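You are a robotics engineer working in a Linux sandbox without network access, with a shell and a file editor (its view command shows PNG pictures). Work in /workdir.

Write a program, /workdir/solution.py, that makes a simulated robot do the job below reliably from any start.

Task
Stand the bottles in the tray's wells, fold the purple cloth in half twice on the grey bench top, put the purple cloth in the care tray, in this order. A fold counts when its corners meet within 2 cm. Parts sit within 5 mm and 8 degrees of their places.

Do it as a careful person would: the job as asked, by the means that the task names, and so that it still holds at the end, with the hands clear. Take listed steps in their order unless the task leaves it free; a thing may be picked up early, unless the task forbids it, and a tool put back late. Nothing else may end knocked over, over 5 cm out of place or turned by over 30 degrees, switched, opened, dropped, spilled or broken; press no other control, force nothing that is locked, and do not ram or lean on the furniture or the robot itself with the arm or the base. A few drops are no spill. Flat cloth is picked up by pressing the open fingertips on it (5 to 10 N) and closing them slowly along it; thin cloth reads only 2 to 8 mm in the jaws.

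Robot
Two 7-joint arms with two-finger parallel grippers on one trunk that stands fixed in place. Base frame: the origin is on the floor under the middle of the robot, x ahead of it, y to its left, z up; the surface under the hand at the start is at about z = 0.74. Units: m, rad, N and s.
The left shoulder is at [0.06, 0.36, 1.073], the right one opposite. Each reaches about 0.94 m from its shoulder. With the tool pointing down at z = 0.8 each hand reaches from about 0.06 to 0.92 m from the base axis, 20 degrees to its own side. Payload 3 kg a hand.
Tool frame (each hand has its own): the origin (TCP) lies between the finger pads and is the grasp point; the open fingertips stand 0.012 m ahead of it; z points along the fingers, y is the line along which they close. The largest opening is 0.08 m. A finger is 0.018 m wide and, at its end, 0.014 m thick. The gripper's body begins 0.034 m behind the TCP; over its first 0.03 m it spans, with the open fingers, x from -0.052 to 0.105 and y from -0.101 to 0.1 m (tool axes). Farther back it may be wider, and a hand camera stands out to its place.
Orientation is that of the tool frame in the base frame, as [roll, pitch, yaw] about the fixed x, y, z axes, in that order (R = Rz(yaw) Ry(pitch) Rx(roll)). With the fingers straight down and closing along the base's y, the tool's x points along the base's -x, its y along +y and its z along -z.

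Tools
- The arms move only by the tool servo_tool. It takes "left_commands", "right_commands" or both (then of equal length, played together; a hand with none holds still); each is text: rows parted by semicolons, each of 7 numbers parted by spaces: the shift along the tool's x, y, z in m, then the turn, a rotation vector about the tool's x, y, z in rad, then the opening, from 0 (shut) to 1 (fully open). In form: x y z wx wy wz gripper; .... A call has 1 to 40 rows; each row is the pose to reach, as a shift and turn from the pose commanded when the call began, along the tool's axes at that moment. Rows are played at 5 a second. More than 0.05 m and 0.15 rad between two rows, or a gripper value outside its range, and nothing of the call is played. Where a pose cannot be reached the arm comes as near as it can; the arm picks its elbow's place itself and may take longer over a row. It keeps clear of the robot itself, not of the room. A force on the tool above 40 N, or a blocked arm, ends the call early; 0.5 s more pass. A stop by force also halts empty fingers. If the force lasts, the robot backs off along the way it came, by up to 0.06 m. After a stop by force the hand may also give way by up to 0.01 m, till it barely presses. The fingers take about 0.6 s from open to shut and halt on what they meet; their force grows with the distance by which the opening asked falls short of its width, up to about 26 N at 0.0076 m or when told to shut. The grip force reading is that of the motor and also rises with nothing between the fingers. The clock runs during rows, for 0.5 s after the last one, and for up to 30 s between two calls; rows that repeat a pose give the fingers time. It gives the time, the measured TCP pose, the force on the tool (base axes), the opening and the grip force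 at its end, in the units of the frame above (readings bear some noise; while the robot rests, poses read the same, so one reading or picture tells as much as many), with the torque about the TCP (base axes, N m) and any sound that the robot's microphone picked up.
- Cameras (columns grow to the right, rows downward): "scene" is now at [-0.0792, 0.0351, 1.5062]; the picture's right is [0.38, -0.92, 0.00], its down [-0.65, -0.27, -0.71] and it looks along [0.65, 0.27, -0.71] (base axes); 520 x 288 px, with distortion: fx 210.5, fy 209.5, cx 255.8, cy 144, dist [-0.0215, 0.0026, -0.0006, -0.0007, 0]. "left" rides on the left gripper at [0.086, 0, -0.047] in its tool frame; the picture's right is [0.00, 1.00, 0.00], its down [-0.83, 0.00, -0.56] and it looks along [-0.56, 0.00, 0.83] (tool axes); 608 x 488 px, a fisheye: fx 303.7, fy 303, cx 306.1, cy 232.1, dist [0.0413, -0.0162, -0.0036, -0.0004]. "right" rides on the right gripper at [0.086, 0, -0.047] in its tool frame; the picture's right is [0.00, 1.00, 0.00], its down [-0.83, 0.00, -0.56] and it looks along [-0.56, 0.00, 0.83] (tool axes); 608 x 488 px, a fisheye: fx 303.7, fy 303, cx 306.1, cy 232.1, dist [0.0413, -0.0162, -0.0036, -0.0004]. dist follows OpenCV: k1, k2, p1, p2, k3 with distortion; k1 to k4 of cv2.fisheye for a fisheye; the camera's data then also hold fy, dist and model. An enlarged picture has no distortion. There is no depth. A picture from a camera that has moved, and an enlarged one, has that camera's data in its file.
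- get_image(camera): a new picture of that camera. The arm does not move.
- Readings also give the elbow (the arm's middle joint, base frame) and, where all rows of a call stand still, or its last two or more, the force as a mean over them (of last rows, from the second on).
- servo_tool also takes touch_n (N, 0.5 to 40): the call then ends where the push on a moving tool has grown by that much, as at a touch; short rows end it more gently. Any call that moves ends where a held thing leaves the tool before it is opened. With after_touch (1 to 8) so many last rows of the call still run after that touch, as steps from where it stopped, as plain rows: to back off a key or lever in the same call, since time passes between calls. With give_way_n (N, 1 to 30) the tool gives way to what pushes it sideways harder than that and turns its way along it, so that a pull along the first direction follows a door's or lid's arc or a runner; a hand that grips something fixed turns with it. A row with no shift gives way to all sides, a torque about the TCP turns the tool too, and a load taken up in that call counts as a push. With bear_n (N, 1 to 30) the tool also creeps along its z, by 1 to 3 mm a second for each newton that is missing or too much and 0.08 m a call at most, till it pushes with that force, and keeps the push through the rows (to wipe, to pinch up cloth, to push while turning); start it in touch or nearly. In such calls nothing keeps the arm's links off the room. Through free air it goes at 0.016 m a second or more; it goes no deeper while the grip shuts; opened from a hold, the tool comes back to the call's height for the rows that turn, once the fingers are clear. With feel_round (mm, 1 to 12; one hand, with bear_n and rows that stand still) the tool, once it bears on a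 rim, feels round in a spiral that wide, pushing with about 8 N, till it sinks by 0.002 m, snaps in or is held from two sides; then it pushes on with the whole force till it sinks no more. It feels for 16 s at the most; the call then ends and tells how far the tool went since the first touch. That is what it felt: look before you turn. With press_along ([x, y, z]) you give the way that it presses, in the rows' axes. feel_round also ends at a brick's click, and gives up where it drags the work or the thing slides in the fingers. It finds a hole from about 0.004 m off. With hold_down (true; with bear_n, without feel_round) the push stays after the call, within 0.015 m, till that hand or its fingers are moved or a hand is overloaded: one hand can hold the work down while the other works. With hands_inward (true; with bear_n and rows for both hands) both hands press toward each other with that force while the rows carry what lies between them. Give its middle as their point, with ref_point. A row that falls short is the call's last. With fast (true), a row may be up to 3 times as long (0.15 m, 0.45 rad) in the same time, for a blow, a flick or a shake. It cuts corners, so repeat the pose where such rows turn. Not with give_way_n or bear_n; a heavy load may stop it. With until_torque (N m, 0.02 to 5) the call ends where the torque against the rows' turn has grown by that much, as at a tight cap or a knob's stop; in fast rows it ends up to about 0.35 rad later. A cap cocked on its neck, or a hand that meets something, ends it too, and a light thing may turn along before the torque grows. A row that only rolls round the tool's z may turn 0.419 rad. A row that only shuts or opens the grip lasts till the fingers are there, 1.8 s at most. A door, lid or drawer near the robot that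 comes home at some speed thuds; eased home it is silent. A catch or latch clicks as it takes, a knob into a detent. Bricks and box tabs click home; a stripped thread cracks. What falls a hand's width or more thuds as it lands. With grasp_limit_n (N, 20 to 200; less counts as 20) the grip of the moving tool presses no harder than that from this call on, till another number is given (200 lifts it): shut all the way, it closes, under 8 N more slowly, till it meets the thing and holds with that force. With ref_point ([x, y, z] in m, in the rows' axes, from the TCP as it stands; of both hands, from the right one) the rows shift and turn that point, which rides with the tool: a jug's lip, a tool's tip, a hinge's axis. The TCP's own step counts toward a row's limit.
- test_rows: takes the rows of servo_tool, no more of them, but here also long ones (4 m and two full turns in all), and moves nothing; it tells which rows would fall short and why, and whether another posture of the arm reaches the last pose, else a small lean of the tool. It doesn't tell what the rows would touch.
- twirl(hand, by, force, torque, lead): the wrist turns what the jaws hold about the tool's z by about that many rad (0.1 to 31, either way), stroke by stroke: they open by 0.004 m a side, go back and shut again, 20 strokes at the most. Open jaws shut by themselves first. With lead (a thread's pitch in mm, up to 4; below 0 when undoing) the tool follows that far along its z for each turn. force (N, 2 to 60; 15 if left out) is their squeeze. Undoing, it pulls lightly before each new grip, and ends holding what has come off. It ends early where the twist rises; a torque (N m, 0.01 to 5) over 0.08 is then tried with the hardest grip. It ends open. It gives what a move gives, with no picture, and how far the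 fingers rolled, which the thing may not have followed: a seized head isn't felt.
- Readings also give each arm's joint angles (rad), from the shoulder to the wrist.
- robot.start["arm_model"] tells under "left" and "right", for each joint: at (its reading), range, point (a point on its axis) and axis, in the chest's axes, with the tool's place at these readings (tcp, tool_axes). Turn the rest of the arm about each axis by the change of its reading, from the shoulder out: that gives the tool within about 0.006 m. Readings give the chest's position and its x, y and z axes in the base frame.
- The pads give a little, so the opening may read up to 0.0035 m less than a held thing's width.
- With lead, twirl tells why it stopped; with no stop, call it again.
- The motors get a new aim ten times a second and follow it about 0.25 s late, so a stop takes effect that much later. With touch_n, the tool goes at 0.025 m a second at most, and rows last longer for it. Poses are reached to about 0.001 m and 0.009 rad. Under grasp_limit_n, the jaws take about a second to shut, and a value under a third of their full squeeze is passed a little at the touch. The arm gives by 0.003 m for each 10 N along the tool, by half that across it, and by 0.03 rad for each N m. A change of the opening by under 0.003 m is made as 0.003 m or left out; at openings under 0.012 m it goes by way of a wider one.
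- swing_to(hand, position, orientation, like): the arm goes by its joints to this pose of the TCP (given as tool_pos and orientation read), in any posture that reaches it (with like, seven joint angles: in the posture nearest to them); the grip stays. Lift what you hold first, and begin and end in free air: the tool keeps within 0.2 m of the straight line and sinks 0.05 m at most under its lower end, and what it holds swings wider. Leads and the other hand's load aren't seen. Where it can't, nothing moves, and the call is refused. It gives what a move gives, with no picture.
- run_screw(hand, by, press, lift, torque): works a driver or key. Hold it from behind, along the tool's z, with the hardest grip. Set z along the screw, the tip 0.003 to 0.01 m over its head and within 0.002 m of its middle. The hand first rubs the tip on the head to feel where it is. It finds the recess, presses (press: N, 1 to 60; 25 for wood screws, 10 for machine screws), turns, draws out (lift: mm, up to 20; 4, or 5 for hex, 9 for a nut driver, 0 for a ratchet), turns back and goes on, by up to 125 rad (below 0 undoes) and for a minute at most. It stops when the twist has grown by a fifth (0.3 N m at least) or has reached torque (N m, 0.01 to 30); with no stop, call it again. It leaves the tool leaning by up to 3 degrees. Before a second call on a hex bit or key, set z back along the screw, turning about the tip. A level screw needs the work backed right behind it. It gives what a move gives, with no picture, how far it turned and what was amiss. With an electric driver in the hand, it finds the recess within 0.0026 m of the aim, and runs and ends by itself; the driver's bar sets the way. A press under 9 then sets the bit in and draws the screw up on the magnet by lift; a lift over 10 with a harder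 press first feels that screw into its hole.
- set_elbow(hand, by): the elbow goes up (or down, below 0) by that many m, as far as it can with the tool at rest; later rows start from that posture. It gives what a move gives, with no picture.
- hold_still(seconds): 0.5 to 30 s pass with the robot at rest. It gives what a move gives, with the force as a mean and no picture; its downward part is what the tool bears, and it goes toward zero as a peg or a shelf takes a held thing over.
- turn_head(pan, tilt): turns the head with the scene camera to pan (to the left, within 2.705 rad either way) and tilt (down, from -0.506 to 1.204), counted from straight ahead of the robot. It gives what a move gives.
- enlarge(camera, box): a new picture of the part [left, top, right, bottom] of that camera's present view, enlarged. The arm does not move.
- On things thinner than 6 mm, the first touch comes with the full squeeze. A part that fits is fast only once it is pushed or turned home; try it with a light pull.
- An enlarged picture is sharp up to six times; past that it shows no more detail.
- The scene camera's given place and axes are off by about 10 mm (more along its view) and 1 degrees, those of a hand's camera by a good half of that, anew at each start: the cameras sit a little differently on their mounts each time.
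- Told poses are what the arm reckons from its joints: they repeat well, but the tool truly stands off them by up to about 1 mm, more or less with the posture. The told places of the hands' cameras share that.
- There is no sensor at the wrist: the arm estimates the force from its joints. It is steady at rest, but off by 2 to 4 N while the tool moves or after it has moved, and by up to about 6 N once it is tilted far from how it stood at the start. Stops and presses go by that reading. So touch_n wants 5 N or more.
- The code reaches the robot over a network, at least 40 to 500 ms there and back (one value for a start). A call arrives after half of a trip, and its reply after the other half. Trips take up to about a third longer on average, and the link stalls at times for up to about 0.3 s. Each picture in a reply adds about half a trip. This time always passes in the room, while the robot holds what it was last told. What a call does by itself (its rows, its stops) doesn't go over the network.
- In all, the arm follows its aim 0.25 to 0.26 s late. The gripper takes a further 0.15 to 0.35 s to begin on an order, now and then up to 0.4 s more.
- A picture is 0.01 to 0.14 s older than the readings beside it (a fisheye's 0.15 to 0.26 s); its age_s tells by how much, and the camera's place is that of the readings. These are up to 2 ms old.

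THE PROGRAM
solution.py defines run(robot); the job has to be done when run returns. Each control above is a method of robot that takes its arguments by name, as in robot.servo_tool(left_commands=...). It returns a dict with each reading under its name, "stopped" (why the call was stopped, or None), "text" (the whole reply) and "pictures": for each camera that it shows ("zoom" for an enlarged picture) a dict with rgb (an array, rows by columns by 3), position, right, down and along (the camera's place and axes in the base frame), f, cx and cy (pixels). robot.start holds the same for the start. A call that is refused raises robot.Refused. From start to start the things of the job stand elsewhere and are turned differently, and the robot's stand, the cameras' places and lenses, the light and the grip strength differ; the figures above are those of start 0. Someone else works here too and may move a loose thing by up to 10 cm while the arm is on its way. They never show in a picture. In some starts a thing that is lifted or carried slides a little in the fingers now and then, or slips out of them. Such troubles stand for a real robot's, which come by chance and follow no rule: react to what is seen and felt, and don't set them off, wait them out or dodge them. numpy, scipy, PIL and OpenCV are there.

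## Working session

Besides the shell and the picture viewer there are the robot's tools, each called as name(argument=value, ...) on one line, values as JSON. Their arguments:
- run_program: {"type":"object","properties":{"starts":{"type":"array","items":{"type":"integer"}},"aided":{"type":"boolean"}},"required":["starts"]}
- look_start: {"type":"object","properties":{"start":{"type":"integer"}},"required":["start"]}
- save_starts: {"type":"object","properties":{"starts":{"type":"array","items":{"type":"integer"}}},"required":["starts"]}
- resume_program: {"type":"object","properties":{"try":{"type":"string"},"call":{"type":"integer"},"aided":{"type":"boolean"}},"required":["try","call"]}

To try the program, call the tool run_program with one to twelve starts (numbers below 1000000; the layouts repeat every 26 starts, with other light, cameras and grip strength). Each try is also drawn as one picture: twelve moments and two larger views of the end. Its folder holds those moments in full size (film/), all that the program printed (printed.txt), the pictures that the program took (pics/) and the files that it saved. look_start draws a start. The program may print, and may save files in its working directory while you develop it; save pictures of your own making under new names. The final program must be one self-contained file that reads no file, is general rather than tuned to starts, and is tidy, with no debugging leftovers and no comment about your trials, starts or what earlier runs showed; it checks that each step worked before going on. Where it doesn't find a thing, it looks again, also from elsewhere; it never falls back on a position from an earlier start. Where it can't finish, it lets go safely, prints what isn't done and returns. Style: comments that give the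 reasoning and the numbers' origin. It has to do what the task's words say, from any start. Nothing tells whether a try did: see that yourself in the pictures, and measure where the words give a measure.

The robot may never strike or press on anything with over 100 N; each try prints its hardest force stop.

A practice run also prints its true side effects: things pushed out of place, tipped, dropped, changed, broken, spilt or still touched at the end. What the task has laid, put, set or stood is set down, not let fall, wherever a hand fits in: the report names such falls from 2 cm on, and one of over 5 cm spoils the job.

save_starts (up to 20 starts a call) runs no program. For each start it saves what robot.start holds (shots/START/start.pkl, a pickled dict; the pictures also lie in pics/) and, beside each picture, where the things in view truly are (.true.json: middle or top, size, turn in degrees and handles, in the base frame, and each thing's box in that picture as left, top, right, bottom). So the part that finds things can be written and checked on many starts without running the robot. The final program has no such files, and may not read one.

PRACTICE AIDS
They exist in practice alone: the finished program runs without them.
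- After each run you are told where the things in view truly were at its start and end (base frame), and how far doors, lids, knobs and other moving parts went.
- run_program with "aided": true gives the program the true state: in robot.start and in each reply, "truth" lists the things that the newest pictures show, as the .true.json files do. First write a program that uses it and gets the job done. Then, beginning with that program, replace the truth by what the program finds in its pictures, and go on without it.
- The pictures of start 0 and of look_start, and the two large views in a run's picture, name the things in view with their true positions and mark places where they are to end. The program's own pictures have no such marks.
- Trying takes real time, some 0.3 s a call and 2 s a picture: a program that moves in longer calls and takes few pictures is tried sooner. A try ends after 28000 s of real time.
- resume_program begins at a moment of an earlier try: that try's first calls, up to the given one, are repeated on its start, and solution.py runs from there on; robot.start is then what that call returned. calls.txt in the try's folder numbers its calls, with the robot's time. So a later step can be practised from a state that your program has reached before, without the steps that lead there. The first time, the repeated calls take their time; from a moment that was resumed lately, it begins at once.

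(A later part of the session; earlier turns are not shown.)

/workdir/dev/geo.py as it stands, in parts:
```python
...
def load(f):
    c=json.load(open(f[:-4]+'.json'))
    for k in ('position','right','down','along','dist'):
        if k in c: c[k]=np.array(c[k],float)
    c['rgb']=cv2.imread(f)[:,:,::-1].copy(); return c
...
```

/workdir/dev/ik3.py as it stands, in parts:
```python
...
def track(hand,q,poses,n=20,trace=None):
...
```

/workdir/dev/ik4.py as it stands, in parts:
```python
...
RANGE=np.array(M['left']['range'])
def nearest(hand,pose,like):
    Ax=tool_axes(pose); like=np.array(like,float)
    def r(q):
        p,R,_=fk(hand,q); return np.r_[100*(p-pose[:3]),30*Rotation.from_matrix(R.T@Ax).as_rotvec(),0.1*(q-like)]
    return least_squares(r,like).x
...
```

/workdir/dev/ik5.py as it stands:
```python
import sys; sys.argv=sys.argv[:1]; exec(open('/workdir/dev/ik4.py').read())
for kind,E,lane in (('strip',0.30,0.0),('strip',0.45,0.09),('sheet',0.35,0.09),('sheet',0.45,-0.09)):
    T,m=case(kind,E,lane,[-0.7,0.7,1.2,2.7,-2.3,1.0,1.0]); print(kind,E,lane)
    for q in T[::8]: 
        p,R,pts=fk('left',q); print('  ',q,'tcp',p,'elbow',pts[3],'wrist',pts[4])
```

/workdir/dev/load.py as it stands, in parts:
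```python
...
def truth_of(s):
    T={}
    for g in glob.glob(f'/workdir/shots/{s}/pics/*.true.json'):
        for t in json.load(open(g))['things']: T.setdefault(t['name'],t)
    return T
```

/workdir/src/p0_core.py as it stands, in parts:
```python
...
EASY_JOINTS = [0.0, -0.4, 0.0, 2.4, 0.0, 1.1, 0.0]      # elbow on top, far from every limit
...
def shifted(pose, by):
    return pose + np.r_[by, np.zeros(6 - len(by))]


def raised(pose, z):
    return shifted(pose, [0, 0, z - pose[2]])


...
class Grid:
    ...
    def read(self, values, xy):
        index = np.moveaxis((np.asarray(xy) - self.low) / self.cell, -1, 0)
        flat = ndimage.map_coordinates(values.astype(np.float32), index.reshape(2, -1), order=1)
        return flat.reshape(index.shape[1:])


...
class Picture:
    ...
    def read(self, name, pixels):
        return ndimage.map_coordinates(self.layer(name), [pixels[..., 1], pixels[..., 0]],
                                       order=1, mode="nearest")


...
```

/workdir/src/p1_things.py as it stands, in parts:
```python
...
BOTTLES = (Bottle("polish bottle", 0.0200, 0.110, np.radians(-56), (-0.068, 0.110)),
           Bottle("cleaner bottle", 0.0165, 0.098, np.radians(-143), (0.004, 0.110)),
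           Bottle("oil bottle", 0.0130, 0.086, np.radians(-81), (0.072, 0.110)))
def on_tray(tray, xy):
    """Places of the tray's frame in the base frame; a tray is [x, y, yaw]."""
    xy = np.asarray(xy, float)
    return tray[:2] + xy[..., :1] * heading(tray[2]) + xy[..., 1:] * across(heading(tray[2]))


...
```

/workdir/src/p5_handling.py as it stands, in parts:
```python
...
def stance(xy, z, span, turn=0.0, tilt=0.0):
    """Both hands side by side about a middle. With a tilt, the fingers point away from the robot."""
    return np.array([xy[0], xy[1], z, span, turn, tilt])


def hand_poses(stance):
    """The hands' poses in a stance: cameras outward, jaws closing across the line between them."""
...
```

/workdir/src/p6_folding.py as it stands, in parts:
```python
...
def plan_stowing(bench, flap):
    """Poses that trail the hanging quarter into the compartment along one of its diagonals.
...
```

View /workdir/tmp/m.png

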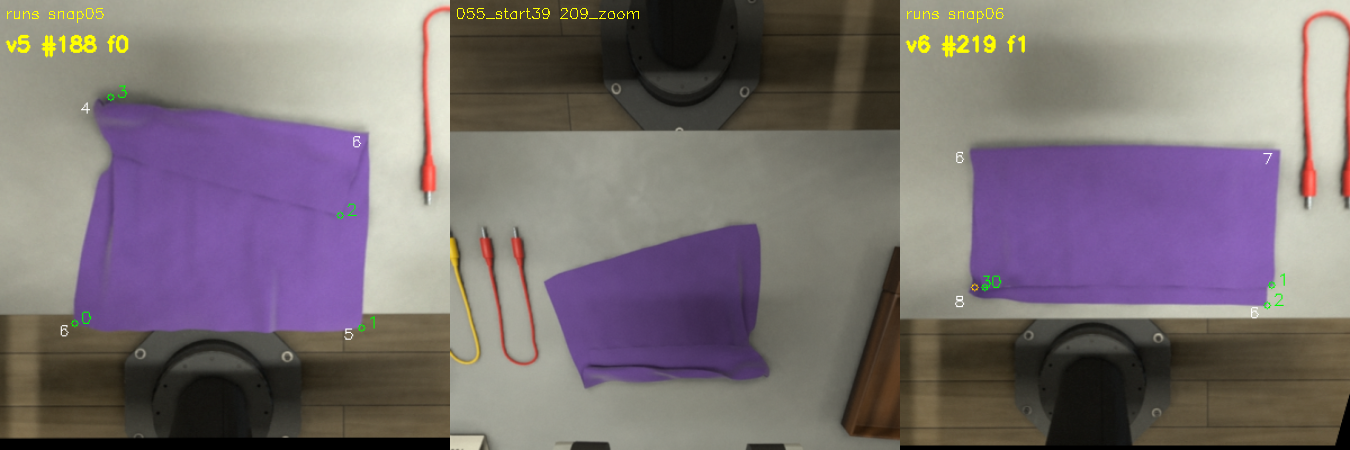

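```bash
cd /workdir && cat dev/load.py; python3 dev/ik5.py 2>&1 | tail -45; grep -h LANE runs/05[3-5]*/log.txt; python3 - <<'EOF'
import json,glob
for s in range(26):
    f=glob.glob(f'/workdir/shots/{s}/pics/*scene.true.json')
    if not f: continue
    T=json.load(open(f[0])); T=T if isinstance(T,list) else T.get('things',T)
    if s==0: print([ (t['name'],list(t.keys())) for t in T][:3])
    for t in T:
        if 'tray' in t['name']: print(s,t['name'],t.get('middle') or t.get('top'),t.get('turn_deg',t.get('turn')))
EOF
```

```text
import glob,json,pickle,time,sys,os
src=''.join(open(f).read() for f in sorted(glob.glob('/workdir/src/p[0-9]*.py')))
exec(src)
np.set_printoptions(suppress=True,linewidth=200,precision=4)
def loadpic(f,camera,mount=np.zeros(6),grey=None):
    c=json.load(open(f[:-4]+'.json'))
    for k in ('position','right','down','along','dist'):
        if k in c: c[k]=np.array(c[k],float)
    c['rgb']=cv2.imread(f)[:,:,::-1].copy()
    return Picture(c,camera,mount,bench_grey(c) if grey is None else grey)
def draw(pic,edges,im=None):
    im=pic.data['rgb'][...,::-1].copy() if im is None else im
    for e in edges:
        for u in pic.project(e.points): cv2.circle(im,(int(round(u[0]*8)),int(round(u[1]*8))),8,(0,255,0),-1,cv2.LINE_AA,3)
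    return im
sys.path.insert(0,"/workdir/dev"); from mont import mont
def truth_of(s):
    T={}
    for g in glob.glob(f'/workdir/shots/{s}/pics/*.true.json'):
        for t in json.load(open(g))['things']: T.setdefault(t['name'],t)
    return T
strip 0.3 0.0
   [-1.31  0.84  1.73  2.85 -1.91  0.99  0.33] tcp [0.4  0.16 0.9 ] elbow [0.2  0.56 1.29] wrist [0.31 0.24 1.09]
   [-0.59  0.91  1.29  2.82 -2.24  1.16  0.99] tcp [0.29 0.06 0.8 ] elbow [0.32 0.44 1.25] wrist [0.24 0.15 1.  ]
   [-0.42  1.    1.08  2.74 -2.4   1.21  1.07] tcp [0.29 0.06 0.75] elbow [0.35 0.41 1.21] wrist [0.24 0.14 0.95]
   [-0.54  0.94  1.17  2.73 -2.33  1.11  0.98] tcp [0.32 0.06 0.77] elbow [0.33 0.44 1.23] wrist [0.27 0.15 0.97]
   [-0.5   0.94  1.19  2.78 -2.32  1.18  1.04] tcp [0.29 0.06 0.77] elbow [0.34 0.42 1.23] wrist [0.24 0.15 0.98]
   [-0.77  0.88  1.36  2.71 -2.07  0.91  0.71] tcp [0.35 0.06 0.83] elbow [0.3  0.48 1.26] wrist [0.31 0.17 1.02]
   [-0.9   0.91  1.44  2.55 -1.66  0.79  0.23] tcp [0.42 0.06 0.88] elbow [0.28 0.51 1.26] wrist [0.38 0.18 1.06]
   [-0.76  1.06  1.25  2.32 -1.53  0.79 -0.04] tcp [0.49 0.06 0.83] elbow [0.32 0.5  1.2 ] wrist [0.46 0.19 1.01]
   [-0.64  1.25  1.12  2.04 -1.39  0.85 -0.31] tcp [0.55 0.06 0.76] elbow [0.35 0.48 1.14] wrist [0.52 0.18 0.95]
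strip 0.45 0.09
   [-1.52  0.65  1.6   2.72 -1.99  0.62  0.16] tcp [0.48 0.25 0.9 ] elbow [0.15 0.54 1.33] wrist [0.37 0.34 1.08]
   [-0.99  0.95  1.19  2.65 -2.41  0.84  0.61] tcp [0.44 0.15 0.8 ] elbow [0.27 0.55 1.23] wrist [0.37 0.26 0.98]
   [-0.88  1.06  1.03  2.59 -2.57  0.89  0.66] tcp [0.44 0.15 0.75] elbow [0.3  0.54 1.19] wrist [0.37 0.26 0.93]
   [-0.91  1.01  1.1   2.54 -2.46  0.82  0.59] tcp [0.47 0.15 0.78] elbow [0.29 0.54 1.21] wrist [0.4  0.26 0.95]
   [-0.93  1.    1.11  2.63 -2.49  0.86  0.64] tcp [0.44 0.15 0.78] elbow [0.29 0.55 1.21] wrist [0.37 0.26 0.96]
   [-0.98  0.89  1.21  2.49 -2.06  0.64  0.31] tcp [0.5  0.15 0.83] elbow [0.27 0.54 1.25] wrist [0.43 0.27 1.01]
   [-0.96  0.9   1.27  2.29 -1.47  0.66 -0.24] tcp [0.57 0.15 0.88] elbow [0.28 0.53 1.25] wrist [0.49 0.27 1.05]
   [-0.79  1.1   1.16  2.   -1.3   0.78 -0.5 ] tcp [0.64 0.15 0.83] elbow [0.32 0.52 1.19] wrist [0.57 0.26 1.01]
   [-0.6   1.32  1.09  1.63 -1.16  0.93 -0.75] tcp [0.7  0.15 0.77] elbow [0.36 0.48 1.12] wrist [0.64 0.25 0.96]
sheet 0.35 0.09
   [-1.76  0.89  1.77  2.98 -2.02  0.84  0.11] tcp [0.4  0.25 0.9 ] elbow [0.09 0.61 1.29] wrist [0.29 0.34 1.08]
   [-1.23  0.85  1.32  2.98 -2.39  1.04  0.57] tcp [0.34 0.21 0.8 ] elbow [0.22 0.57 1.27] wrist [0.26 0.29 1.  ]
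   [-1.    0.94  1.04  2.9  -2.57  1.12  0.66] tcp [0.34 0.21 0.75] elbow [0.27 0.56 1.23] wrist [0.27 0.28 0.95]
   [-1.1   0.88  1.17  2.87 -2.46  1.02  0.57] tcp [0.37 0.21 0.77] elbow [0.25 0.56 1.25] wrist [0.3  0.29 0.97]
   [-1.11  0.87  1.18  2.95 -2.48  1.07  0.63] tcp [0.34 0.21 0.78] elbow [0.24 0.56 1.25] wrist [0.27 0.28 0.97]
   [-1.53  0.89  2.09  2.43 -0.77  1.35 -0.58] tcp [0.45 0.21 1.07] elbow [0.14 0.58 1.3 ] wrist [0.4  0.29 1.28]
   [-1.72  1.16  2.43  2.73 -0.64  1.48 -0.41] tcp [0.31 0.21 1.08] elbow [0.07 0.63 1.26] wrist [0.27 0.29 1.29]
   [-1.74  0.97  2.06  2.96 -0.98  1.06 -0.35] tcp [0.31 0.21 0.93] elbow [0.09 0.61 1.28] wrist [0.28 0.3  1.14]
   [-0.99  0.73  1.15  2.54 -1.26  0.69 -0.36] tcp [0.45 0.21 0.8 ] elbow [0.25 0.51 1.29] wrist [0.42 0.29 1.01]
   [-0.66  1.06  0.96  1.87 -1.15  0.9  -0.66] tcp [0.65 0.21 0.77] elbow [0.34 0.49 1.19] wrist [0.6  0.28 0.97]
sheet 0.45 -0.09
   [-0.8   0.72  1.44  2.48 -1.8   0.93  0.34] tcp [0.48 0.07 0.9 ] elbow [0.27 0.46 1.3 ] wrist [0.39 0.15 1.09]
   [-0.45  0.88  1.15  2.43 -2.03  1.05  0.59] tcp [0.44 0.03 0.8 ] elbow [0.33 0.41 1.25] wrist [0.37 0.11 1.  ]
   [-0.35  1.    1.02  2.37 -2.16  1.07  0.65] tcp [0.44 0.03 0.75] elbow [0.36 0.39 1.21] wrist [0.37 0.1  0.95]
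   [-0.41  0.95  1.06  2.33 -2.09  1.02  0.56] tcp [0.47 0.03 0.78] elbow [0.35 0.4  1.22] wrist [0.4  0.11 0.97]
   [-0.4   0.93  1.09  2.4  -2.09  1.06  0.62] tcp [0.44 0.03 0.78] elbow [0.34 0.4  1.23] wrist [0.37 0.1  0.97]
   [-0.66  0.86  1.61  1.85 -0.87  1.42 -0.42] tcp [0.55 0.03 1.07] elbow [0.3  0.44 1.28] wrist [0.51 0.11 1.28]
   [-0.91  0.85  1.93  2.22 -0.8   1.38 -0.2 ] tcp [0.41 0.03 1.08] elbow [0.26 0.49 1.3 ] wrist [0.39 0.12 1.29]
   [-0.78  0.85  1.57  2.37 -1.02  1.08 -0.12] tcp [0.41 0.03 0.93] elbow [0.29 0.47 1.28] wrist [0.4  0.12 1.14]
   [-0.44  1.07  1.11  1.96 -1.21  0.99 -0.28] tcp [0.55 0.03 0.8 ] elbow [0.36 0.42 1.19] wrist [0.53 0.12 1.01]
   [-0.09  1.4   1.01  1.04 -1.12  1.19 -0.75] tcp [0.75 0.03 0.77] elbow [0.38 0.32 1.08] wrist [0.69 0.1  0.97]
LANE 0.3504878633095087 0.08000000000000052 [0.67  0.455 1.658]
LANE 0.4514133902982505 0.08400000000000052 [0.727 0.613 3.318]
LANE 0.30044199711121783 -0.011999999999999567 [0.576 0.42  4.061]
LANE 0.3517326660496181 -0.02799999999999958 [0.747 0.312 1.521]
LANE 0.2991321749339858 -0.011999999999999567 [0.576 0.419 4.066]
LANE 0.4519106548213417 0.024000000000000465 [0.786 0.436 2.665]
LANE 0.3009897979925012 -0.0039999999999995595 [0.601 0.406 6.16 ]
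LANE 0.4011397190720027 -0.011999999999999567 [0.535 0.388 3.179]
LANE 0.35032237987608345 -0.019999999999999574 [0.629 0.359 1.478]
LANE 0.45202471476257483 4.440892098500626e-16 [0.673 0.439 0.177]
[('care tray', ['name', 'centre', 'size', 'yaw', 'tilt', 'foot_top_z', 'box']), ('polish bottle', ['name', 'centre', 'size', 'yaw', 'tilt', 'foot_top_z', 'box']), ('cleaner bottle', ['name', 'centre', 'size', 'yaw', 'tilt', 'foot_top_z', 'box'])]
0 care tray None None
0 tray [0.698, 0.46, 0.745] None
1 care tray None None
1 tray [0.717, 0.412, 0.745] None
1 tape tray None None
2 care tray None None
2 tray [0.555, 0.438, 0.745] None
2 tape tray None None
3 care tray None None
3 tray [0.773, 0.312, 0.745] None
4 care tray None None
4 tray [0.602, 0.461, 0.745] None
5 care tray None None
5 tray [0.691, 0.446, 0.745] None
6 care tray None None
6 tray [0.797, 0.459, 0.745] None
7 care tray None None
7 tray [0.693, 0.392, 0.745] None
8 care tray None None
8 tray [0.598, 0.378, 0.745] None
9 care tray None None
9 tray [0.533, 0.415, 0.745] None
10 care tray None None
10 tray [0.622, 0.504, 0.745] None
11 care tray None None
11 tray [0.619, 0.391, 0.745] None
12 care tray None None
12 tray [0.582, 0.361, 0.745] None
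13 care tray None None
13 tray [0.658, 0.357, 0.745] None
14 care tray None None
14 tray [0.529, 0.358, 0.745] None
15 care tray None None
15 tray [0.622, 0.367, 0.745] None
16 care tray None None
16 tray [0.584, 0.451, 0.745] None
17 care tray None None
17 tray [0.722, 0.64, 0.745] None
18 care tray None None
18 tray [0.658, 0.449, 0.745] None
19 care tray None None
19 tray [0.658, 0.326, 0.745] None
20 care tray None None
20 tray [0.628, 0.404, 0.745] None
21 care tray None None
21 tray [0.657, 0.454, 0.745] None
22 care tray None None
22 tray [0.677, 0.412, 0.745] None
23 care tray None None
23 tray [0.629, 0.405, 0.745] None
24 care tray None None
24 tray [0.634, 0.413, 0.745] None
25 care tray None None
25 tray [0.623, 0.518, 0.745] None
25 tape tray None None
```

```bash
cd /workdir && cat > dev/ik6.py <<'EOF'
import sys; sys.argv=sys.argv[:1]; exec(open('/workdir/dev/ik4.py').read())
print(RANGE.T)
LIKE=[-0.7,0.7,1.2,2.7,-2.3,1.0,1.0]
def sim(P,like,hand='left',n=8):
    q=nearest(hand,P[0],like); T=[q]; track(hand,q,P,n,T); T=np.array(T)
    m=np.minimum(T-RANGE[:,0],RANGE[:,1]-T).min(0)
    return '%5.2f j%d q6>%5.2f step %.2f'%(m.min(),m.argmin()+1,T[:,5].min(),np.abs(np.diff(T,axis=0)).max()),T
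def path(kind,E,lane,hand='left',sx=0.45,sz=1.0,ss=0.36):
    H=lambda *a:hand_poses(stance(*a))[hand]
    span={'strip':0.12,'sheet':0.245}[kind]
    P=[H([sx,lane],sz,ss,0,0.6),H([E+0.03,lane],0.85,span,0,0.6),H([E-0.008,lane],0.80,span,0,0.6),H([E-0.008,lane],0.745,span,0,0.6),H([E+0.024,lane],0.775,span,0,0.6),H([E-0.008,lane],0.775,span,0,0.6)]
    if kind=='strip': P+=[H([E+0.05,lane],0.83,span,0,0.47),H([E+0.125,lane],0.88,span,0,0.3),H([E+0.19,lane],0.83,span,0,0.15),H([E+0.25,lane],0.765,span,0,0)]
    else: P+=[H([E+0.10,lane],1.07,span),H([E-0.04,lane],1.08,span),H([E-0.04,lane],0.93,span),H([E+0.1,lane],0.8,span),H([E+0.3,lane],0.768,span),H([E+0.175,lane],0.88,span),H([E+0.05,lane],0.765,span)]
    return P
if __name__=='x':
  for kind in ('strip','sheet'):
    print(kind)
    for E in (0.30,0.35,0.40,0.45):
        print('  ',E,' | '.join(sim(path(kind,E,lane),LIKE)[0] for lane in (-0.09,-0.03,0.0,0.03,0.09)))
  for s in range(26):
    T=truth_of(s); t=T['care tray']
    print(s,t['centre'],t['yaw'],end='; ')
EOF
python3 dev/ik6.py
```

```text
[[-2.86 -1.73 -2.86  0.1  -2.86 -0.58 -3.65]
 [ 2.86  1.73  2.86  3.04  2.86  3.12  2.08]]
strip
   0.3  0.36 j2 q6> 0.92 step 0.10 |  0.26 j4 q6> 0.91 step 0.11 |  0.20 j4 q6> 0.90 step 0.11 |  0.13 j4 q6> 0.90 step 0.11 | -0.00 j4 q6> 0.91 step 0.11
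   0.35  0.30 j2 q6> 0.94 step 0.09 |  0.31 j4 q6> 0.94 step 0.09 |  0.25 j4 q6> 0.93 step 0.09 |  0.20 j4 q6> 0.94 step 0.09 |  0.10 j4 q6> 0.94 step 0.09
   0.4  0.24 j2 q6> 0.95 step 0.08 |  0.26 j2 q6> 0.95 step 0.08 |  0.26 j2 q6> 0.94 step 0.08 |  0.23 j4 q6> 0.94 step 0.08 |  0.16 j4 q6> 0.94 step 0.08
   0.45  0.18 j2 q6> 0.95 step 0.08 |  0.20 j2 q6> 0.94 step 0.08 |  0.20 j2 q6> 0.94 step 0.08 |  0.21 j2 q6> 0.94 step 0.08 |  0.16 j4 q6> 0.94 step 0.08
sheet
   0.3  0.35 j4 q6> 0.89 step 0.16 |  0.19 j4 q6> 0.87 step 0.19 |  0.12 j4 q6> 0.86 step 0.21 |  0.04 j4 q6> 0.85 step 0.23 | -0.09 j4 q6> 0.85 step 0.28
   0.35  0.41 j4 q6> 0.95 step 0.17 |  0.27 j4 q6> 0.94 step 0.19 |  0.20 j4 q6> 0.94 step 0.21 |  0.13 j4 q6> 0.94 step 0.22 |  0.03 j4 q6> 0.96 step 0.26
   0.4  0.34 j2 q6> 1.00 step 0.17 |  0.32 j4 q6> 1.00 step 0.19 |  0.27 j4 q6> 1.00 step 0.20 |  0.22 j4 q6> 1.00 step 0.22 |  0.15 j4 q6> 1.03 step 0.25
   0.45  0.26 j2 q6> 1.05 step 0.17 |  0.29 j2 q6> 1.05 step 0.19 |  0.28 j4 q6> 1.05 step 0.20 |  0.23 j4 q6> 1.06 step 0.21 |  0.16 j4 q6> 1.06 step 0.23
0 [0.67, 0.457, 0.755] 95.0; 1 [0.689, 0.408, 0.755] 97.0; 2 [0.577, 0.421, 0.755] -127.0; 3 [0.746, 0.313, 0.755] 87.0; 4 [0.582, 0.48, 0.755] 46.0; 5 [0.691, 0.418, 0.755] 179.0; 6 [0.784, 0.434, 0.755] 153.0; 7 [0.669, 0.377, 0.755] 121.0; 8 [0.601, 0.406, 0.755] -7.0; 9 [0.534, 0.387, 0.755] -178.0; 10 [0.622, 0.476, 0.755] 178.0; 11 [0.597, 0.374, 0.755] 126.0; 12 [0.603, 0.379, 0.755] -49.0; 13 [0.63, 0.359, 0.755] 85.0; 14 [0.556, 0.352, 0.755] -103.0; 15 [0.596, 0.356, 0.755] 113.0; 16 [0.599, 0.427, 0.755] -148.0; 17 [0.727, 0.613, 0.755] -170.0; 18 [0.639, 0.429, 0.755] 136.0; 19 [0.659, 0.353, 0.755] -3.0; 20 [0.61, 0.382, 0.755] 139.0; 21 [0.677, 0.434, 0.755] -133.0; 22 [0.672, 0.44,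 0.755] 10.0; 23 [0.602, 0.398, 0.755] 105.0; 24 [0.608, 0.404, 0.755] 108.0; 25 [0.624, 0.49, 0.755] -178.0; 
```

```bash
cd /workdir && cat > dev/ik7.py <<'EOF'
import sys; src6=open('/workdir/dev/ik6.py').read().split("if __name__=='x':")[0]; exec(src6)
EDGE={2:.3,8:.3,6:.45,17:.45,21:.45,22:.45,9:.4}
class B(Bench):
    def __init__(s,tray): s.tray=tray; s.bottles={b:on_tray(tray,b.well) for b in BOTTLES}
for s in range(26):
    t=truth_of(s)['care tray']; tray=np.r_[t['centre'][:2],np.radians(t['yaw'])]
    route=plan_stowing(B(tray),0.024)
    out=[]
    for E,y,like in ((EDGE.get(s,0.35),0.0,[-0.5,0.55,1.05,2.7,-2.3,0.85,1.0]),(EDGE.get(s,0.35),0.08,[-0.5,0.55,1.05,2.7,-2.3,0.85,1.0])):
        Pz=lambda x,z,t=0.6:np.array([x,y,z,-np.pi/2,0,t])
        P=[Pz(0.45,0.98)+[0,0.1,0,0,0,0],Pz(E+0.03,0.85),Pz(E-0.008,0.80),Pz(E-0.008,0.745),Pz(E+0.024,0.775),Pz(E-0.008,0.775),Pz(E+0.08,0.97,0),Pz(E+0.08,1.07,0),raised(route[0],1.07),*route,shifted(route[-1],[0,0,0.08])]
        r,T=sim(P,like,n=10); out.append(r)
    print(s,E,'yaw %.2f lean %.2f roll %.2f'%tuple(route[-1][3:]),' | '.join(out),T[-11])
EOF
python3 dev/ik7.py
```

```text
[[-2.86 -1.73 -2.86  0.1  -2.86 -0.58 -3.65]
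 [ 2.86  1.73  2.86  3.04  2.86  3.12  2.08]]
0 0.35 yaw 0.87 lean 0.00 roll 0.45  0.35 j4 q6> 0.26 step 0.25 | -1.50 j7 q6>-1.70 step 2.87 [-0.02  1.04  0.02  1.14 -0.31  1.32  1.  ]
1 0.35 yaw 0.91 lean 0.00 roll 0.30  0.35 j4 q6> 0.26 step 0.25 | -35.49 j4 q6>-1.74 step 37.89 [34.35 16.59 -0.43 26.26 28.46 14.77  1.03]
2 0.3 yaw -1.43 lean 0.00 roll 0.45  0.03 j6 q6>-0.54 step 0.32 | -1.38 j6 q6>-1.96 step 1.52 [-2.14 -1.49  1.84  2.53 -0.93 -1.3   0.06]
3 0.35 yaw 0.73 lean 0.00 roll 0.00  0.35 j4 q6> 0.26 step 0.24 | -155.35 j1 q6>-61.53 step 116.90 [-147.49   23.5    62.49  -31.55   97.74  -61.45  -43.13]
4 0.35 yaw 0.02 lean 0.00 roll 0.45  0.35 j4 q6> 0.26 step 0.24 | -1.07 j6 q6>-1.65 step 0.28 [-2.32 -1.49  1.83  1.49 -2.09 -1.08  2.66]
5 0.35 yaw -2.37 lean 0.00 roll 0.45  0.35 j4 q6> 0.26 step 0.24 | -120.54 j5 q6>-6.91 step 63.14 [   3.47  -32.98   33.24  -29.95 -120.56   42.49   81.24]
6 0.45 yaw -2.83 lean -0.25 roll 0.45  0.35 j4 q6> 0.26 step 0.20 | -71.00 j7 q6>-19.89 step 88.46 [ 20.8    4.06  23.9   39.2   73.45 -17.46  72.63]
7 0.35 yaw 1.33 lean 0.00 roll 0.30  0.35 j4 q6> 0.26 step 0.28 | -89.81 j1 q6>-1.96 step 80.43 [ 91.25 -48.13 -59.66 -58.54  10.1   36.94  72.01]
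8 0.3 yaw 0.66 lean 0.00 roll 0.45  0.35 j4 q6> 0.26 step 0.32 | -204.04 j4 q6>-10.76 step 222.12 [-2.71 -1.84  1.25  0.58 -1.55 -1.74  3.66]
9 0.4 yaw -2.32 lean 0.00 roll 0.45  0.30 j4 q6>-0.06 step 0.21 | -0.87 j6 q6>-1.45 step 0.20 [-3.29 -0.63  2.68  2.33 -1.65 -0.7  -1.11]
10 0.35 yaw -2.39 lean 0.00 roll 0.45  0.35 j4 q6> 0.25 step 0.24 | -104.64 j5 q6>-1.82 step 105.81 [ 78.09  55.53  25.14 -13.89 -96.76  32.18  97.24]
11 0.35 yaw 1.41 lean 0.00 roll 0.45  0.24 j1 q6> 0.26 step 0.36 | -15.39 j1 q6>-12.51 step 19.52 [-18.25 -11.44  17.99   1.4    6.95 -11.14  -5.23]
12 0.35 yaw -0.07 lean 0.00 roll 0.45  0.35 j4 q6> 0.26 step 0.24 | -0.98 j6 q6>-1.56 step 0.15 [-2.09 -1.47  1.83  1.57 -2.1  -1.09  2.73]
13 0.35 yaw 0.70 lean 0.00 roll 0.45  0.35 j4 q6> 0.26 step 0.24 | -91.84 j1 q6>-29.26 step 82.77 [ 91.18  -1.39  75.71 -82.22   8.84 -23.52  26.11]
14 0.35 yaw -1.01 lean 0.00 roll 0.45  0.33 j4 q6> 0.22 step 0.30 | -0.98 j6 q6>-1.56 step 0.26 [-2.44 -0.4   2.49  2.48 -2.1   0.05  1.21]
15 0.35 yaw 1.19 lean 0.00 roll 0.45  0.35 j1 q6> 0.26 step 0.41 | -42.76 j5 q6>-2.94 step 31.83 [ 25.54  27.56  -9.02 -23.69 -41.45   8.76 -24.21]
16 0.35 yaw -1.80 lean 0.00 roll 0.45  0.24 j6 q6>-0.33 step 0.24 | -29.53 j1 q6>-4.40 step 29.41 [ -7.72  -2.42 -10.51 -22.49 -16.02  -4.4   16.31]
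17 0.45 yaw -2.18 lean -0.25 roll 0.45  0.35 j4 q6> 0.23 step 0.24 | -124.25 j6 q6>-124.83 step 163.07 [ 109.82   86.58  -82.42  -51.21  111.38 -124.83   -3.38]
18 0.35 yaw 1.59 lean 0.00 roll 0.45 -0.01 j1 q6> 0.26 step 0.48 | -82.75 j3 q6>-2.83 step 83.92 [ 50.57 -60.71  85.56 -17.79  83.98   8.57 -42.85]
19 0.35 yaw 0.73 lean 0.00 roll 0.45  0.35 j4 q6> 0.26 step 0.24 | -64.18 j1 q6>-60.47 step 72.12 [-65.47 -46.41  38.05  45.37  59.01 -60.47 -24.54]
20 0.35 yaw 1.64 lean 0.00 roll 0.45  0.16 j1 q6> 0.26 step 0.27 | -130.09 j7 q6>-59.12 step 113.44 [-63.18  -4.73  -9.97  12.25 -24.83  -1.77  35.95]
21 0.45 yaw -1.54 lean 0.00 roll 0.45  0.15 j6 q6>-0.42 step 0.64 | -4.29 j6 q6>-4.86 step 5.97 [ 3.31 -2.78  3.56  4.75 -0.05 -4.86 -1.8 ]
22 0.45 yaw -0.61 lean 0.00 roll 0.45  0.35 j4 q6> 0.26 step 0.19 | -157.35 j4 q6>-53.06 step 165.79 [ -47.18   54.03  131.69 -149.28  -56.82  -52.18   71.69]
23 0.35 yaw 1.05 lean 0.00 roll 0.45  0.35 j4 q6> 0.26 step 0.28 | -24.24 j7 q6>-11.06 step 16.20 [ 15.43   4.57 -10.88  24.58  -5.   -10.62 -23.84]
24 0.35 yaw 1.10 lean 0.00 roll 0.45  0.35 j4 q6> 0.26 step 0.30 | -62.28 j7 q6>-20.98 step 36.32 [ 12.76   0.22  14.73  21.08 -46.47 -20.98  18.5 ]
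25 0.35 yaw -2.32 lean 0.00 roll 0.45  0.35 j4 q6> 0.22 step 0.24 | -207.21 j3 q6>-27.32 step 138.26 [   5.41  -47.74 -179.58  -61.21    0.74  -27.    -62.09]
```

```bash
cd /workdir && cat > dev/ik8.py <<'EOF'
import sys; src6=open('/workdir/dev/ik6.py').read().split("if __name__=='x':")[0]; exec(src6)
def raise_elbow(q,pose,hand='left'):
    for _ in range(200):
        t,R,J=jac(hand,q); n=np.linalg.svd(J)[2][-1]
        h=lambda q:fk(hand,q)[2][3][2]
        d=h(q+0.01*n)-h(q-0.01*n)
        if abs(d)<1e-4: break
        q=track(hand,q+0.03*np.sign(d)*n,[pose,pose],1)
    return q
def rep(T):
    T=np.array(T); m=np.minimum(T-RANGE[:,0],RANGE[:,1]-T).min(0)
    return '%5.2f j%d q6>%5.2f s%.2f'%(m.min(),m.argmin()+1,T[:,5].min(),np.abs(np.diff(T,axis=0)).max())
def case(kind,E,lane,like):
    span={'strip':0.12,'sheet':0.245,'stow':0.245}[kind]
    if kind=='stow': lane=lane-span/2
    H=lambda *a:hand_poses(stance(*a))['left']
    P=[H([0.45,lane],0.98,0.40),H([E+0.08,lane],0.85,span),H([E-0.008,lane],0.80,span,0,0.6),H([E-0.008,lane],0.745,span,0,0.6),H([E+0.024,lane],0.775,span,0,0.6),H([E-0.008,lane],0.775,span,0,0.6)]
    if kind=='strip': P+=[H([E+0.05,lane],0.83,span,0,0.47),H([E+0.125,lane],0.88,span,0,0.3),H([E+0.19,lane],0.83,span,0,0.15),H([E+0.25,lane],0.765,span,0,0)]
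    else: P+=[H([E+0.10,lane],1.07,span)]
    q=nearest('left',P[0],like); T=[q]; q=track('left',q,P,8,T)
    return T,P
if __name__=='x':
  for like in ([-1.1,0.85,1.5,2.6,-1.1,0.8,-0.3],[-0.9,0.6,1.3,2.6,-0.8,0.9,-0.5],[-0.7,0.4,1.1,2.6,-0.5,0.9,-0.6]):
    print(like)
    for kind in ('strip','sheet','stow'):
      print(kind)
      for E in (0.30,0.35,0.45):
        print('  ',E,' | '.join(rep(case(kind,E,lane,like)[0]) for lane in (-0.09,-0.03,0.0,0.03,0.09)))
    T,P=case('stow',0.35,0,like); print(T[0],T[-1],raise_elbow(T[-1],P[-1]))
EOF
python3 dev/ik8.py
```

```text
[[-2.86 -1.73 -2.86  0.1  -2.86 -0.58 -3.65]
 [ 2.86  1.73  2.86  3.04  2.86  3.12  2.08]]
[-1.1, 0.85, 1.5, 2.6, -1.1, 0.8, -0.3]
strip
   0.3  0.49 j4 q6> 0.51 s0.17 |  0.33 j4 q6> 0.47 s0.18 |  0.25 j4 q6> 0.47 s0.19 |  0.17 j4 q6> 0.49 s0.18 |  0.03 j4 q6> 0.55 s0.17
   0.35  0.55 j2 q6> 0.53 s0.17 |  0.41 j4 q6> 0.51 s0.18 |  0.33 j4 q6> 0.51 s0.18 |  0.26 j4 q6> 0.52 s0.18 |  0.14 j4 q6> 0.56 s0.17
   0.45  0.39 j2 q6> 0.56 s0.17 |  0.42 j2 q6> 0.54 s0.18 |  0.43 j2 q6> 0.54 s0.18 |  0.41 j5 q6> 0.54 s0.18 |  0.30 j5 q6> 0.56 s0.18
sheet
   0.3  0.37 j4 q6> 0.55 s0.34 |  0.23 j4 q6> 0.56 s0.37 |  0.16 j4 q6> 0.61 s0.34 |  0.08 j4 q6> 0.65 s0.33 | -0.05 j4 q6> 0.71 s0.33
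   0.35  0.45 j4 q6> 0.60 s0.28 |  0.31 j4 q6> 0.56 s0.31 |  0.24 j4 q6> 0.58 s0.30 |  0.18 j4 q6> 0.61 s0.30 |  0.06 j4 q6> 0.67 s0.32
   0.45  0.63 j4 q6> 0.69 s0.25 |  0.51 j4 q6> 0.64 s0.28 |  0.45 j4 q6> 0.63 s0.29 |  0.40 j4 q6> 0.62 s0.30 |  0.32 j4 q6> 0.64 s0.31
stow
   0.3  0.71 j4 q6> 0.84 s0.18 |  0.54 j4 q6> 0.70 s0.24 |  0.46 j4 q6> 0.62 s0.30 |  0.38 j4 q6> 0.55 s0.33 |  0.24 j4 q6> 0.56 s0.38
   0.35  0.77 j4 q6> 0.85 s0.18 |  0.60 j4 q6> 0.72 s0.23 |  0.53 j4 q6> 0.66 s0.25 |  0.45 j4 q6> 0.61 s0.28 |  0.31 j4 q6> 0.56 s0.31
   0.45  0.71 j2 q6> 0.85 s0.17 |  0.75 j4 q6> 0.77 s0.21 |  0.69 j4 q6> 0.73 s0.23 |  0.64 j4 q6> 0.69 s0.24 |  0.51 j4 q6> 0.64 s0.28
[-0.98  0.77  1.7   2.34 -0.87  1.12 -0.32] [-0.81  0.56  1.73  2.1  -0.59  1.21 -0.39] [-1.27  0.11  2.04  2.13 -0.11  1.07 -0.74]
[-0.9, 0.6, 1.3, 2.6, -0.8, 0.9, -0.5]
strip
   0.3  0.50 j4 q6> 0.33 s0.21 |  0.35 j4 q6> 0.27 s0.24 |  0.27 j4 q6> 0.24 s0.25 |  0.20 j4 q6> 0.23 s0.25 |  0.05 j4 q6> 0.29 s0.23
   0.35  0.57 j4 q6> 0.37 s0.21 |  0.43 j4 q6> 0.33 s0.23 |  0.36 j4 q6> 0.31 s0.24 |  0.29 j4 q6> 0.31 s0.24 |  0.16 j4 q6> 0.34 s0.22
   0.45  0.46 j2 q6> 0.41 s0.21 |  0.50 j2 q6> 0.39 s0.22 |  0.49 j5 q6> 0.39 s0.22 |  0.42 j5 q6> 0.39 s0.22 |  0.30 j5 q6> 0.40 s0.21
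sheet
   0.3  0.31 j4 q6> 0.29 s0.73 |  0.14 j4 q6> 0.16 s0.86 | -60.24 j3 q6>-53.84 s55.91 |  0.11 j4 q6> 0.49 s0.50 | -0.03 j4 q6> 0.54 s0.40
   0.35  0.41 j4 q6> 0.35 s0.86 |  0.25 j4 q6> 0.15 s0.91 |  0.19 j4 q6> 0.09 s0.91 |  0.20 j4 q6> 0.36 s0.55 |  0.08 j4 q6> 0.46 s0.39
   0.45  0.62 j4 q6> 0.55 s0.30 |  0.52 j4 q6> 0.48 s0.35 |  0.47 j4 q6> 0.45 s0.38 |  0.42 j4 q6> 0.42 s0.39 |  0.34 j4 q6> 0.42 s0.40
stow
   0.3  0.70 j4 q6> 0.69 s0.24 |  0.51 j4 q6> 0.50 s0.59 |  0.40 j4 q6> 0.40 s0.70 |  0.32 j4 q6> 0.31 s0.80 |  0.14 j4 q6> 0.15 s0.92
   0.35  0.77 j4 q6> 0.70 s0.22 |  0.61 j4 q6> 0.57 s0.33 |  0.53 j4 q6> 0.49 s0.60 |  0.42 j4 q6> 0.36 s0.85 |  0.26 j4 q6> 0.16 s0.87
   0.45  0.82 j2 q6> 0.71 s0.20 |  0.73 j4 q6> 0.63 s0.24 |  0.68 j4 q6> 0.59 s0.27 |  0.63 j4 q6> 0.55 s0.29 |  0.53 j4 q6> 0.48 s0.35
[-1.02  0.6   1.7   2.36 -0.72  1.01 -0.42] [-0.37 -0.1   1.09  2.13  0.11  1.06 -0.9 ] [-0.37 -0.1   1.09  2.13  0.11  1.06 -0.9 ]
[-0.7, 0.4, 1.1, 2.6, -0.5, 0.9, -0.6]
strip
   0.3  0.51 j4 q6> 0.24 s0.25 |  0.37 j4 q6> 0.17 s0.30 |  0.30 j4 q6> 0.13 s0.33 |  0.22 j4 q6> 0.10 s0.36 | -10.73 j7 q6>-7.28 s10.67
   0.35  0.59 j4 q6> 0.27 s0.25 |  0.44 j4 q6> 0.22 s0.29 |  0.38 j4 q6> 0.20 s0.30 |  0.31 j4 q6> 0.18 s0.31 | -0.64 j6 q6>-1.22 s0.19
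   0.45  0.51 j2 q6> 0.31 s0.24 |  0.53 j4 q6> 0.28 s0.26 |  0.49 j5 q6> 0.27 s0.27 |  0.42 j5 q6> 0.27 s0.27 | -0.30 j6 q6>-0.87 s0.25
sheet
   0.3  0.31 j4 q6> 0.32 s0.68 |  0.16 j4 q6> 0.19 s0.71 |  0.09 j4 q6> 0.15 s0.78 | -0.77 j6 q6>-1.35 s0.54 | -0.32 j6 q6>-0.90 s0.76
   0.35  0.42 j4 q6> 0.38 s0.61 |  0.27 j4 q6> 0.19 s0.80 |  0.20 j4 q6> 0.13 s0.83 |  0.14 j4 q6> 0.07 s0.89 |  0.05 j4 q6> 0.02 s1.01
   0.45  0.61 j4 q6> 0.48 s0.33 |  0.53 j4 q6> 0.40 s0.43 |  0.48 j4 q6> 0.36 s0.53 |  0.44 j4 q6> 0.31 s0.67 |  0.27 j5 q6> 0.03 s0.92
stow
   0.3  0.69 j4 q6> 0.60 s0.26 |  0.51 j4 q6> 0.49 s0.42 |  0.41 j4 q6> 0.42 s0.55 |  0.32 j4 q6> 0.33 s0.67 |  0.17 j4 q6> 0.19 s0.71
   0.35  0.77 j4 q6> 0.61 s0.24 |  0.60 j4 q6> 0.51 s0.34 |  0.52 j4 q6> 0.46 s0.43 |  0.43 j4 q6> 0.39 s0.60 |  0.27 j4 q6> 0.20 s0.83
   0.45  0.84 j4 q6> 0.62 s0.22 |  0.71 j4 q6> 0.55 s0.27 |  0.66 j4 q6> 0.52 s0.29 |  0.61 j4 q6> 0.48 s0.32 |  0.53 j4 q6> 0.40 s0.43
[-1.06  0.48  1.72  2.38 -0.6   0.94 -0.51] [-0.23 -0.08  0.96  2.13  0.08  1.06 -0.88] [-0.23 -0.08  0.96  2.13  0.08  1.06 -0.88]
```

```bash
cd /workdir && cat > dev/ik9.py <<'EOF'
import sys; exec(open('/workdir/dev/ik8.py').read().split("if __name__=='x':\n  for like")[0])
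EDGE={2:.3,8:.3,6:.45,17:.45,21:.45,22:.45,9:.4}
class B(Bench):
    def __init__(s,tray): s.tray=tray; s.bottles={b:on_tray(tray,b.well) for b in BOTTLES}
OUT=[-1.1,0.85,1.5,2.6,-1.1,0.8,-0.3]
for s in range(26):
    t=truth_of(s)['care tray']; tray=np.r_[t['centre'][:2],np.radians(t['yaw'])]
    route=plan_stowing(B(tray),0.024)
    out=[]; E=EDGE.get(s,0.35)
    for y,like in ((-0.02,OUT),(0.08,OUT),(-0.02,EASY_JOINTS),(0.08,EASY_JOINTS)):
        Pz=lambda x,z,t=0.6:np.array([x,y,z,-np.pi/2,0,t])
        P=[Pz(0.45,0.98,0)+[0,0.08,0,0,0,0],Pz(E+0.08,0.85,0),Pz(E-0.008,0.80),Pz(E-0.008,0.745),Pz(E+0.024,0.775),Pz(E-0.008,0.775),Pz(E+0.08,0.97,0),Pz(E+0.08,1.07,0),raised(route[0],1.07),*route,shifted(route[-1],[0,0,0.08])]
        q=nearest('left',P[0],like); T=[q]; track('left',q,P,10,T); out.append(rep(T))
    print('%2d %.2f'%(s,E),'%5.2f %5.2f %5.2f'%tuple(route[-1][3:]),' | '.join(out))
EOF
python3 dev/ik9.py
```

```text
[[-2.86 -1.73 -2.86  0.1  -2.86 -0.58 -3.65]
 [ 2.86  1.73  2.86  3.04  2.86  3.12  2.08]]
 0 0.35  0.87  0.00  0.45  0.53 j2 q6> 0.73 s0.22 |  0.33 j4 q6> 0.63 s0.18 |  0.56 j4 q6> 0.27 s0.25 |  0.33 j4 q6> 0.14 s0.36
 1 0.35  0.91  0.00  0.30  0.51 j2 q6> 0.73 s0.20 |  0.33 j4 q6> 0.63 s0.18 |  0.56 j4 q6> 0.27 s0.25 |  0.33 j4 q6> 0.14 s0.36
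 2 0.30 -1.43  0.00  0.45  0.36 j4 q6> 0.70 s0.15 |  0.26 j4 q6> 0.59 s0.19 | -0.03 j6 q6>-0.60 s0.46 |  0.11 j7 q6>-0.06 s0.70
 3 0.35  0.73  0.00  0.00  0.46 j2 q6> 0.73 s0.16 |  0.33 j4 q6> 0.63 s0.18 |  0.56 j4 q6> 0.27 s0.25 |  0.33 j4 q6> 0.14 s0.36
 4 0.35  0.02  0.00  0.45  0.58 j4 q6> 0.73 s0.23 |  0.33 j4 q6> 0.63 s0.18 |  0.56 j4 q6> 0.27 s0.25 |  0.33 j4 q6> 0.14 s0.36
 5 0.35 -2.37  0.00  0.45  0.31 j2 q6> 0.73 s0.19 |  0.29 j2 q6> 0.63 s0.19 |  0.16 j7 q6> 0.27 s0.25 |  0.03 j7 q6> 0.14 s0.36
 6 0.45 -2.83 -0.25  0.45  0.19 j2 q6> 0.77 s0.21 |  0.16 j2 q6> 0.69 s0.20 |  0.13 j7 q6> 0.08 s0.30 |  0.04 j7 q6>-0.53 s0.38
 7 0.35  1.33  0.00  0.30  0.38 j7 q6> 0.73 s0.20 |  0.33 j4 q6> 0.63 s0.20 |  0.56 j4 q6> 0.27 s0.25 |  0.33 j4 q6> 0.14 s0.36
 8 0.30  0.66  0.00  0.45  0.51 j4 q6> 0.70 s0.20 |  0.26 j4 q6> 0.59 s0.19 |  0.47 j4 q6> 0.30 s0.24 |  0.23 j4 q6> 0.18 s0.35
 9 0.40 -2.32  0.00  0.45  0.40 j2 q6> 0.69 s0.14 |  0.37 j2 q6> 0.66 s0.17 | -0.33 j7 q6> 0.22 s0.26 | -0.34 j7 q6>-0.06 s0.65
10 0.35 -2.39  0.00  0.45  0.24 j2 q6> 0.73 s0.18 |  0.22 j2 q6> 0.63 s0.18 | -0.09 j7 q6> 0.27 s0.25 | -0.17 j7 q6> 0.14 s0.36
11 0.35  1.41  0.00  0.45  0.30 j7 q6> 0.73 s0.37 |  0.30 j7 q6> 0.63 s0.44 |  0.51 j4 q6> 0.27 s0.25 |  0.33 j4 q6> 0.14 s0.36
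12 0.35 -0.07  0.00  0.45  0.58 j4 q6> 0.73 s0.19 |  0.33 j4 q6> 0.63 s0.18 |  0.56 j4 q6> 0.27 s0.25 |  0.33 j4 q6> 0.14 s0.36
13 0.35  0.70  0.00  0.45  0.58 j4 q6> 0.73 s0.19 |  0.33 j4 q6> 0.63 s0.18 |  0.56 j4 q6> 0.27 s0.25 |  0.33 j4 q6> 0.14 s0.36
14 0.35 -1.01  0.00  0.45  0.33 j4 q6> 0.73 s0.15 |  0.33 j4 q6> 0.63 s0.18 |  0.21 j4 q6>-0.35 s0.25 |  0.17 j4 q6>-0.32 s0.36
15 0.35  1.19  0.00  0.45  0.42 j7 q6> 0.73 s0.30 |  0.33 j4 q6> 0.63 s0.37 |  0.54 j4 q6> 0.27 s0.25 |  0.33 j4 q6> 0.14 s0.36
16 0.35 -1.80  0.00  0.45  0.49 j4 q6> 0.58 s0.14 |  0.33 j4 q6> 0.60 s0.18 | -0.40 j7 q6>-0.00 s0.57 | -0.15 j7 q6> 0.14 s0.36
17 0.45 -2.18 -0.25  0.45  0.39 j2 q6> 0.54 s0.24 |  0.35 j2 q6> 0.58 s0.23 |  0.41 j7 q6> 0.08 s0.30 |  0.05 j6 q6>-0.53 s0.38
18 0.35  1.59  0.00  0.45  0.25 j7 q6> 0.73 s0.37 |  0.26 j7 q6> 0.63 s0.47 |  0.56 j4 q6> 0.27 s0.25 |  0.33 j4 q6> 0.14 s0.36
19 0.35  0.73  0.00  0.45  0.58 j4 q6> 0.73 s0.18 |  0.33 j4 q6> 0.63 s0.18 |  0.56 j4 q6> 0.27 s0.25 |  0.33 j4 q6> 0.14 s0.36
20 0.35  1.64  0.00  0.45  0.14 j7 q6> 0.73 s0.44 |  0.14 j1 q6> 0.63 s0.49 |  0.48 j7 q6> 0.27 s0.25 |  0.33 j4 q6> 0.14 s0.36
21 0.45 -1.54  0.00  0.45  0.68 j4 q6> 0.38 s0.18 |  0.53 j4 q6> 0.46 s0.17 |  0.28 j6 q6>-0.30 s0.30 |  0.05 j6 q6>-0.53 s0.38
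22 0.45 -0.61  0.00  0.45  0.73 j4 q6> 0.77 s0.16 |  0.53 j4 q6> 0.69 s0.17 |  0.66 j6 q6> 0.08 s0.30 |  0.05 j6 q6>-0.53 s0.38
23 0.35  1.05  0.00  0.45  0.56 j7 q6> 0.73 s0.22 |  0.33 j4 q6> 0.63 s0.22 |  0.56 j4 q6> 0.27 s0.25 |  0.33 j4 q6> 0.14 s0.36
24 0.35  1.10  0.00  0.45  0.54 j7 q6> 0.73 s0.22 |  0.33 j4 q6> 0.63 s0.23 |  0.56 j4 q6> 0.27 s0.25 |  0.33 j4 q6> 0.14 s0.36
25 0.35 -2.32  0.00  0.45  0.25 j2 q6> 0.73 s0.18 |  0.23 j2 q6> 0.63 s0.18 | -0.06 j7 q6> 0.27 s0.25 | -0.14 j7 q6> 0.14 s0.36
```

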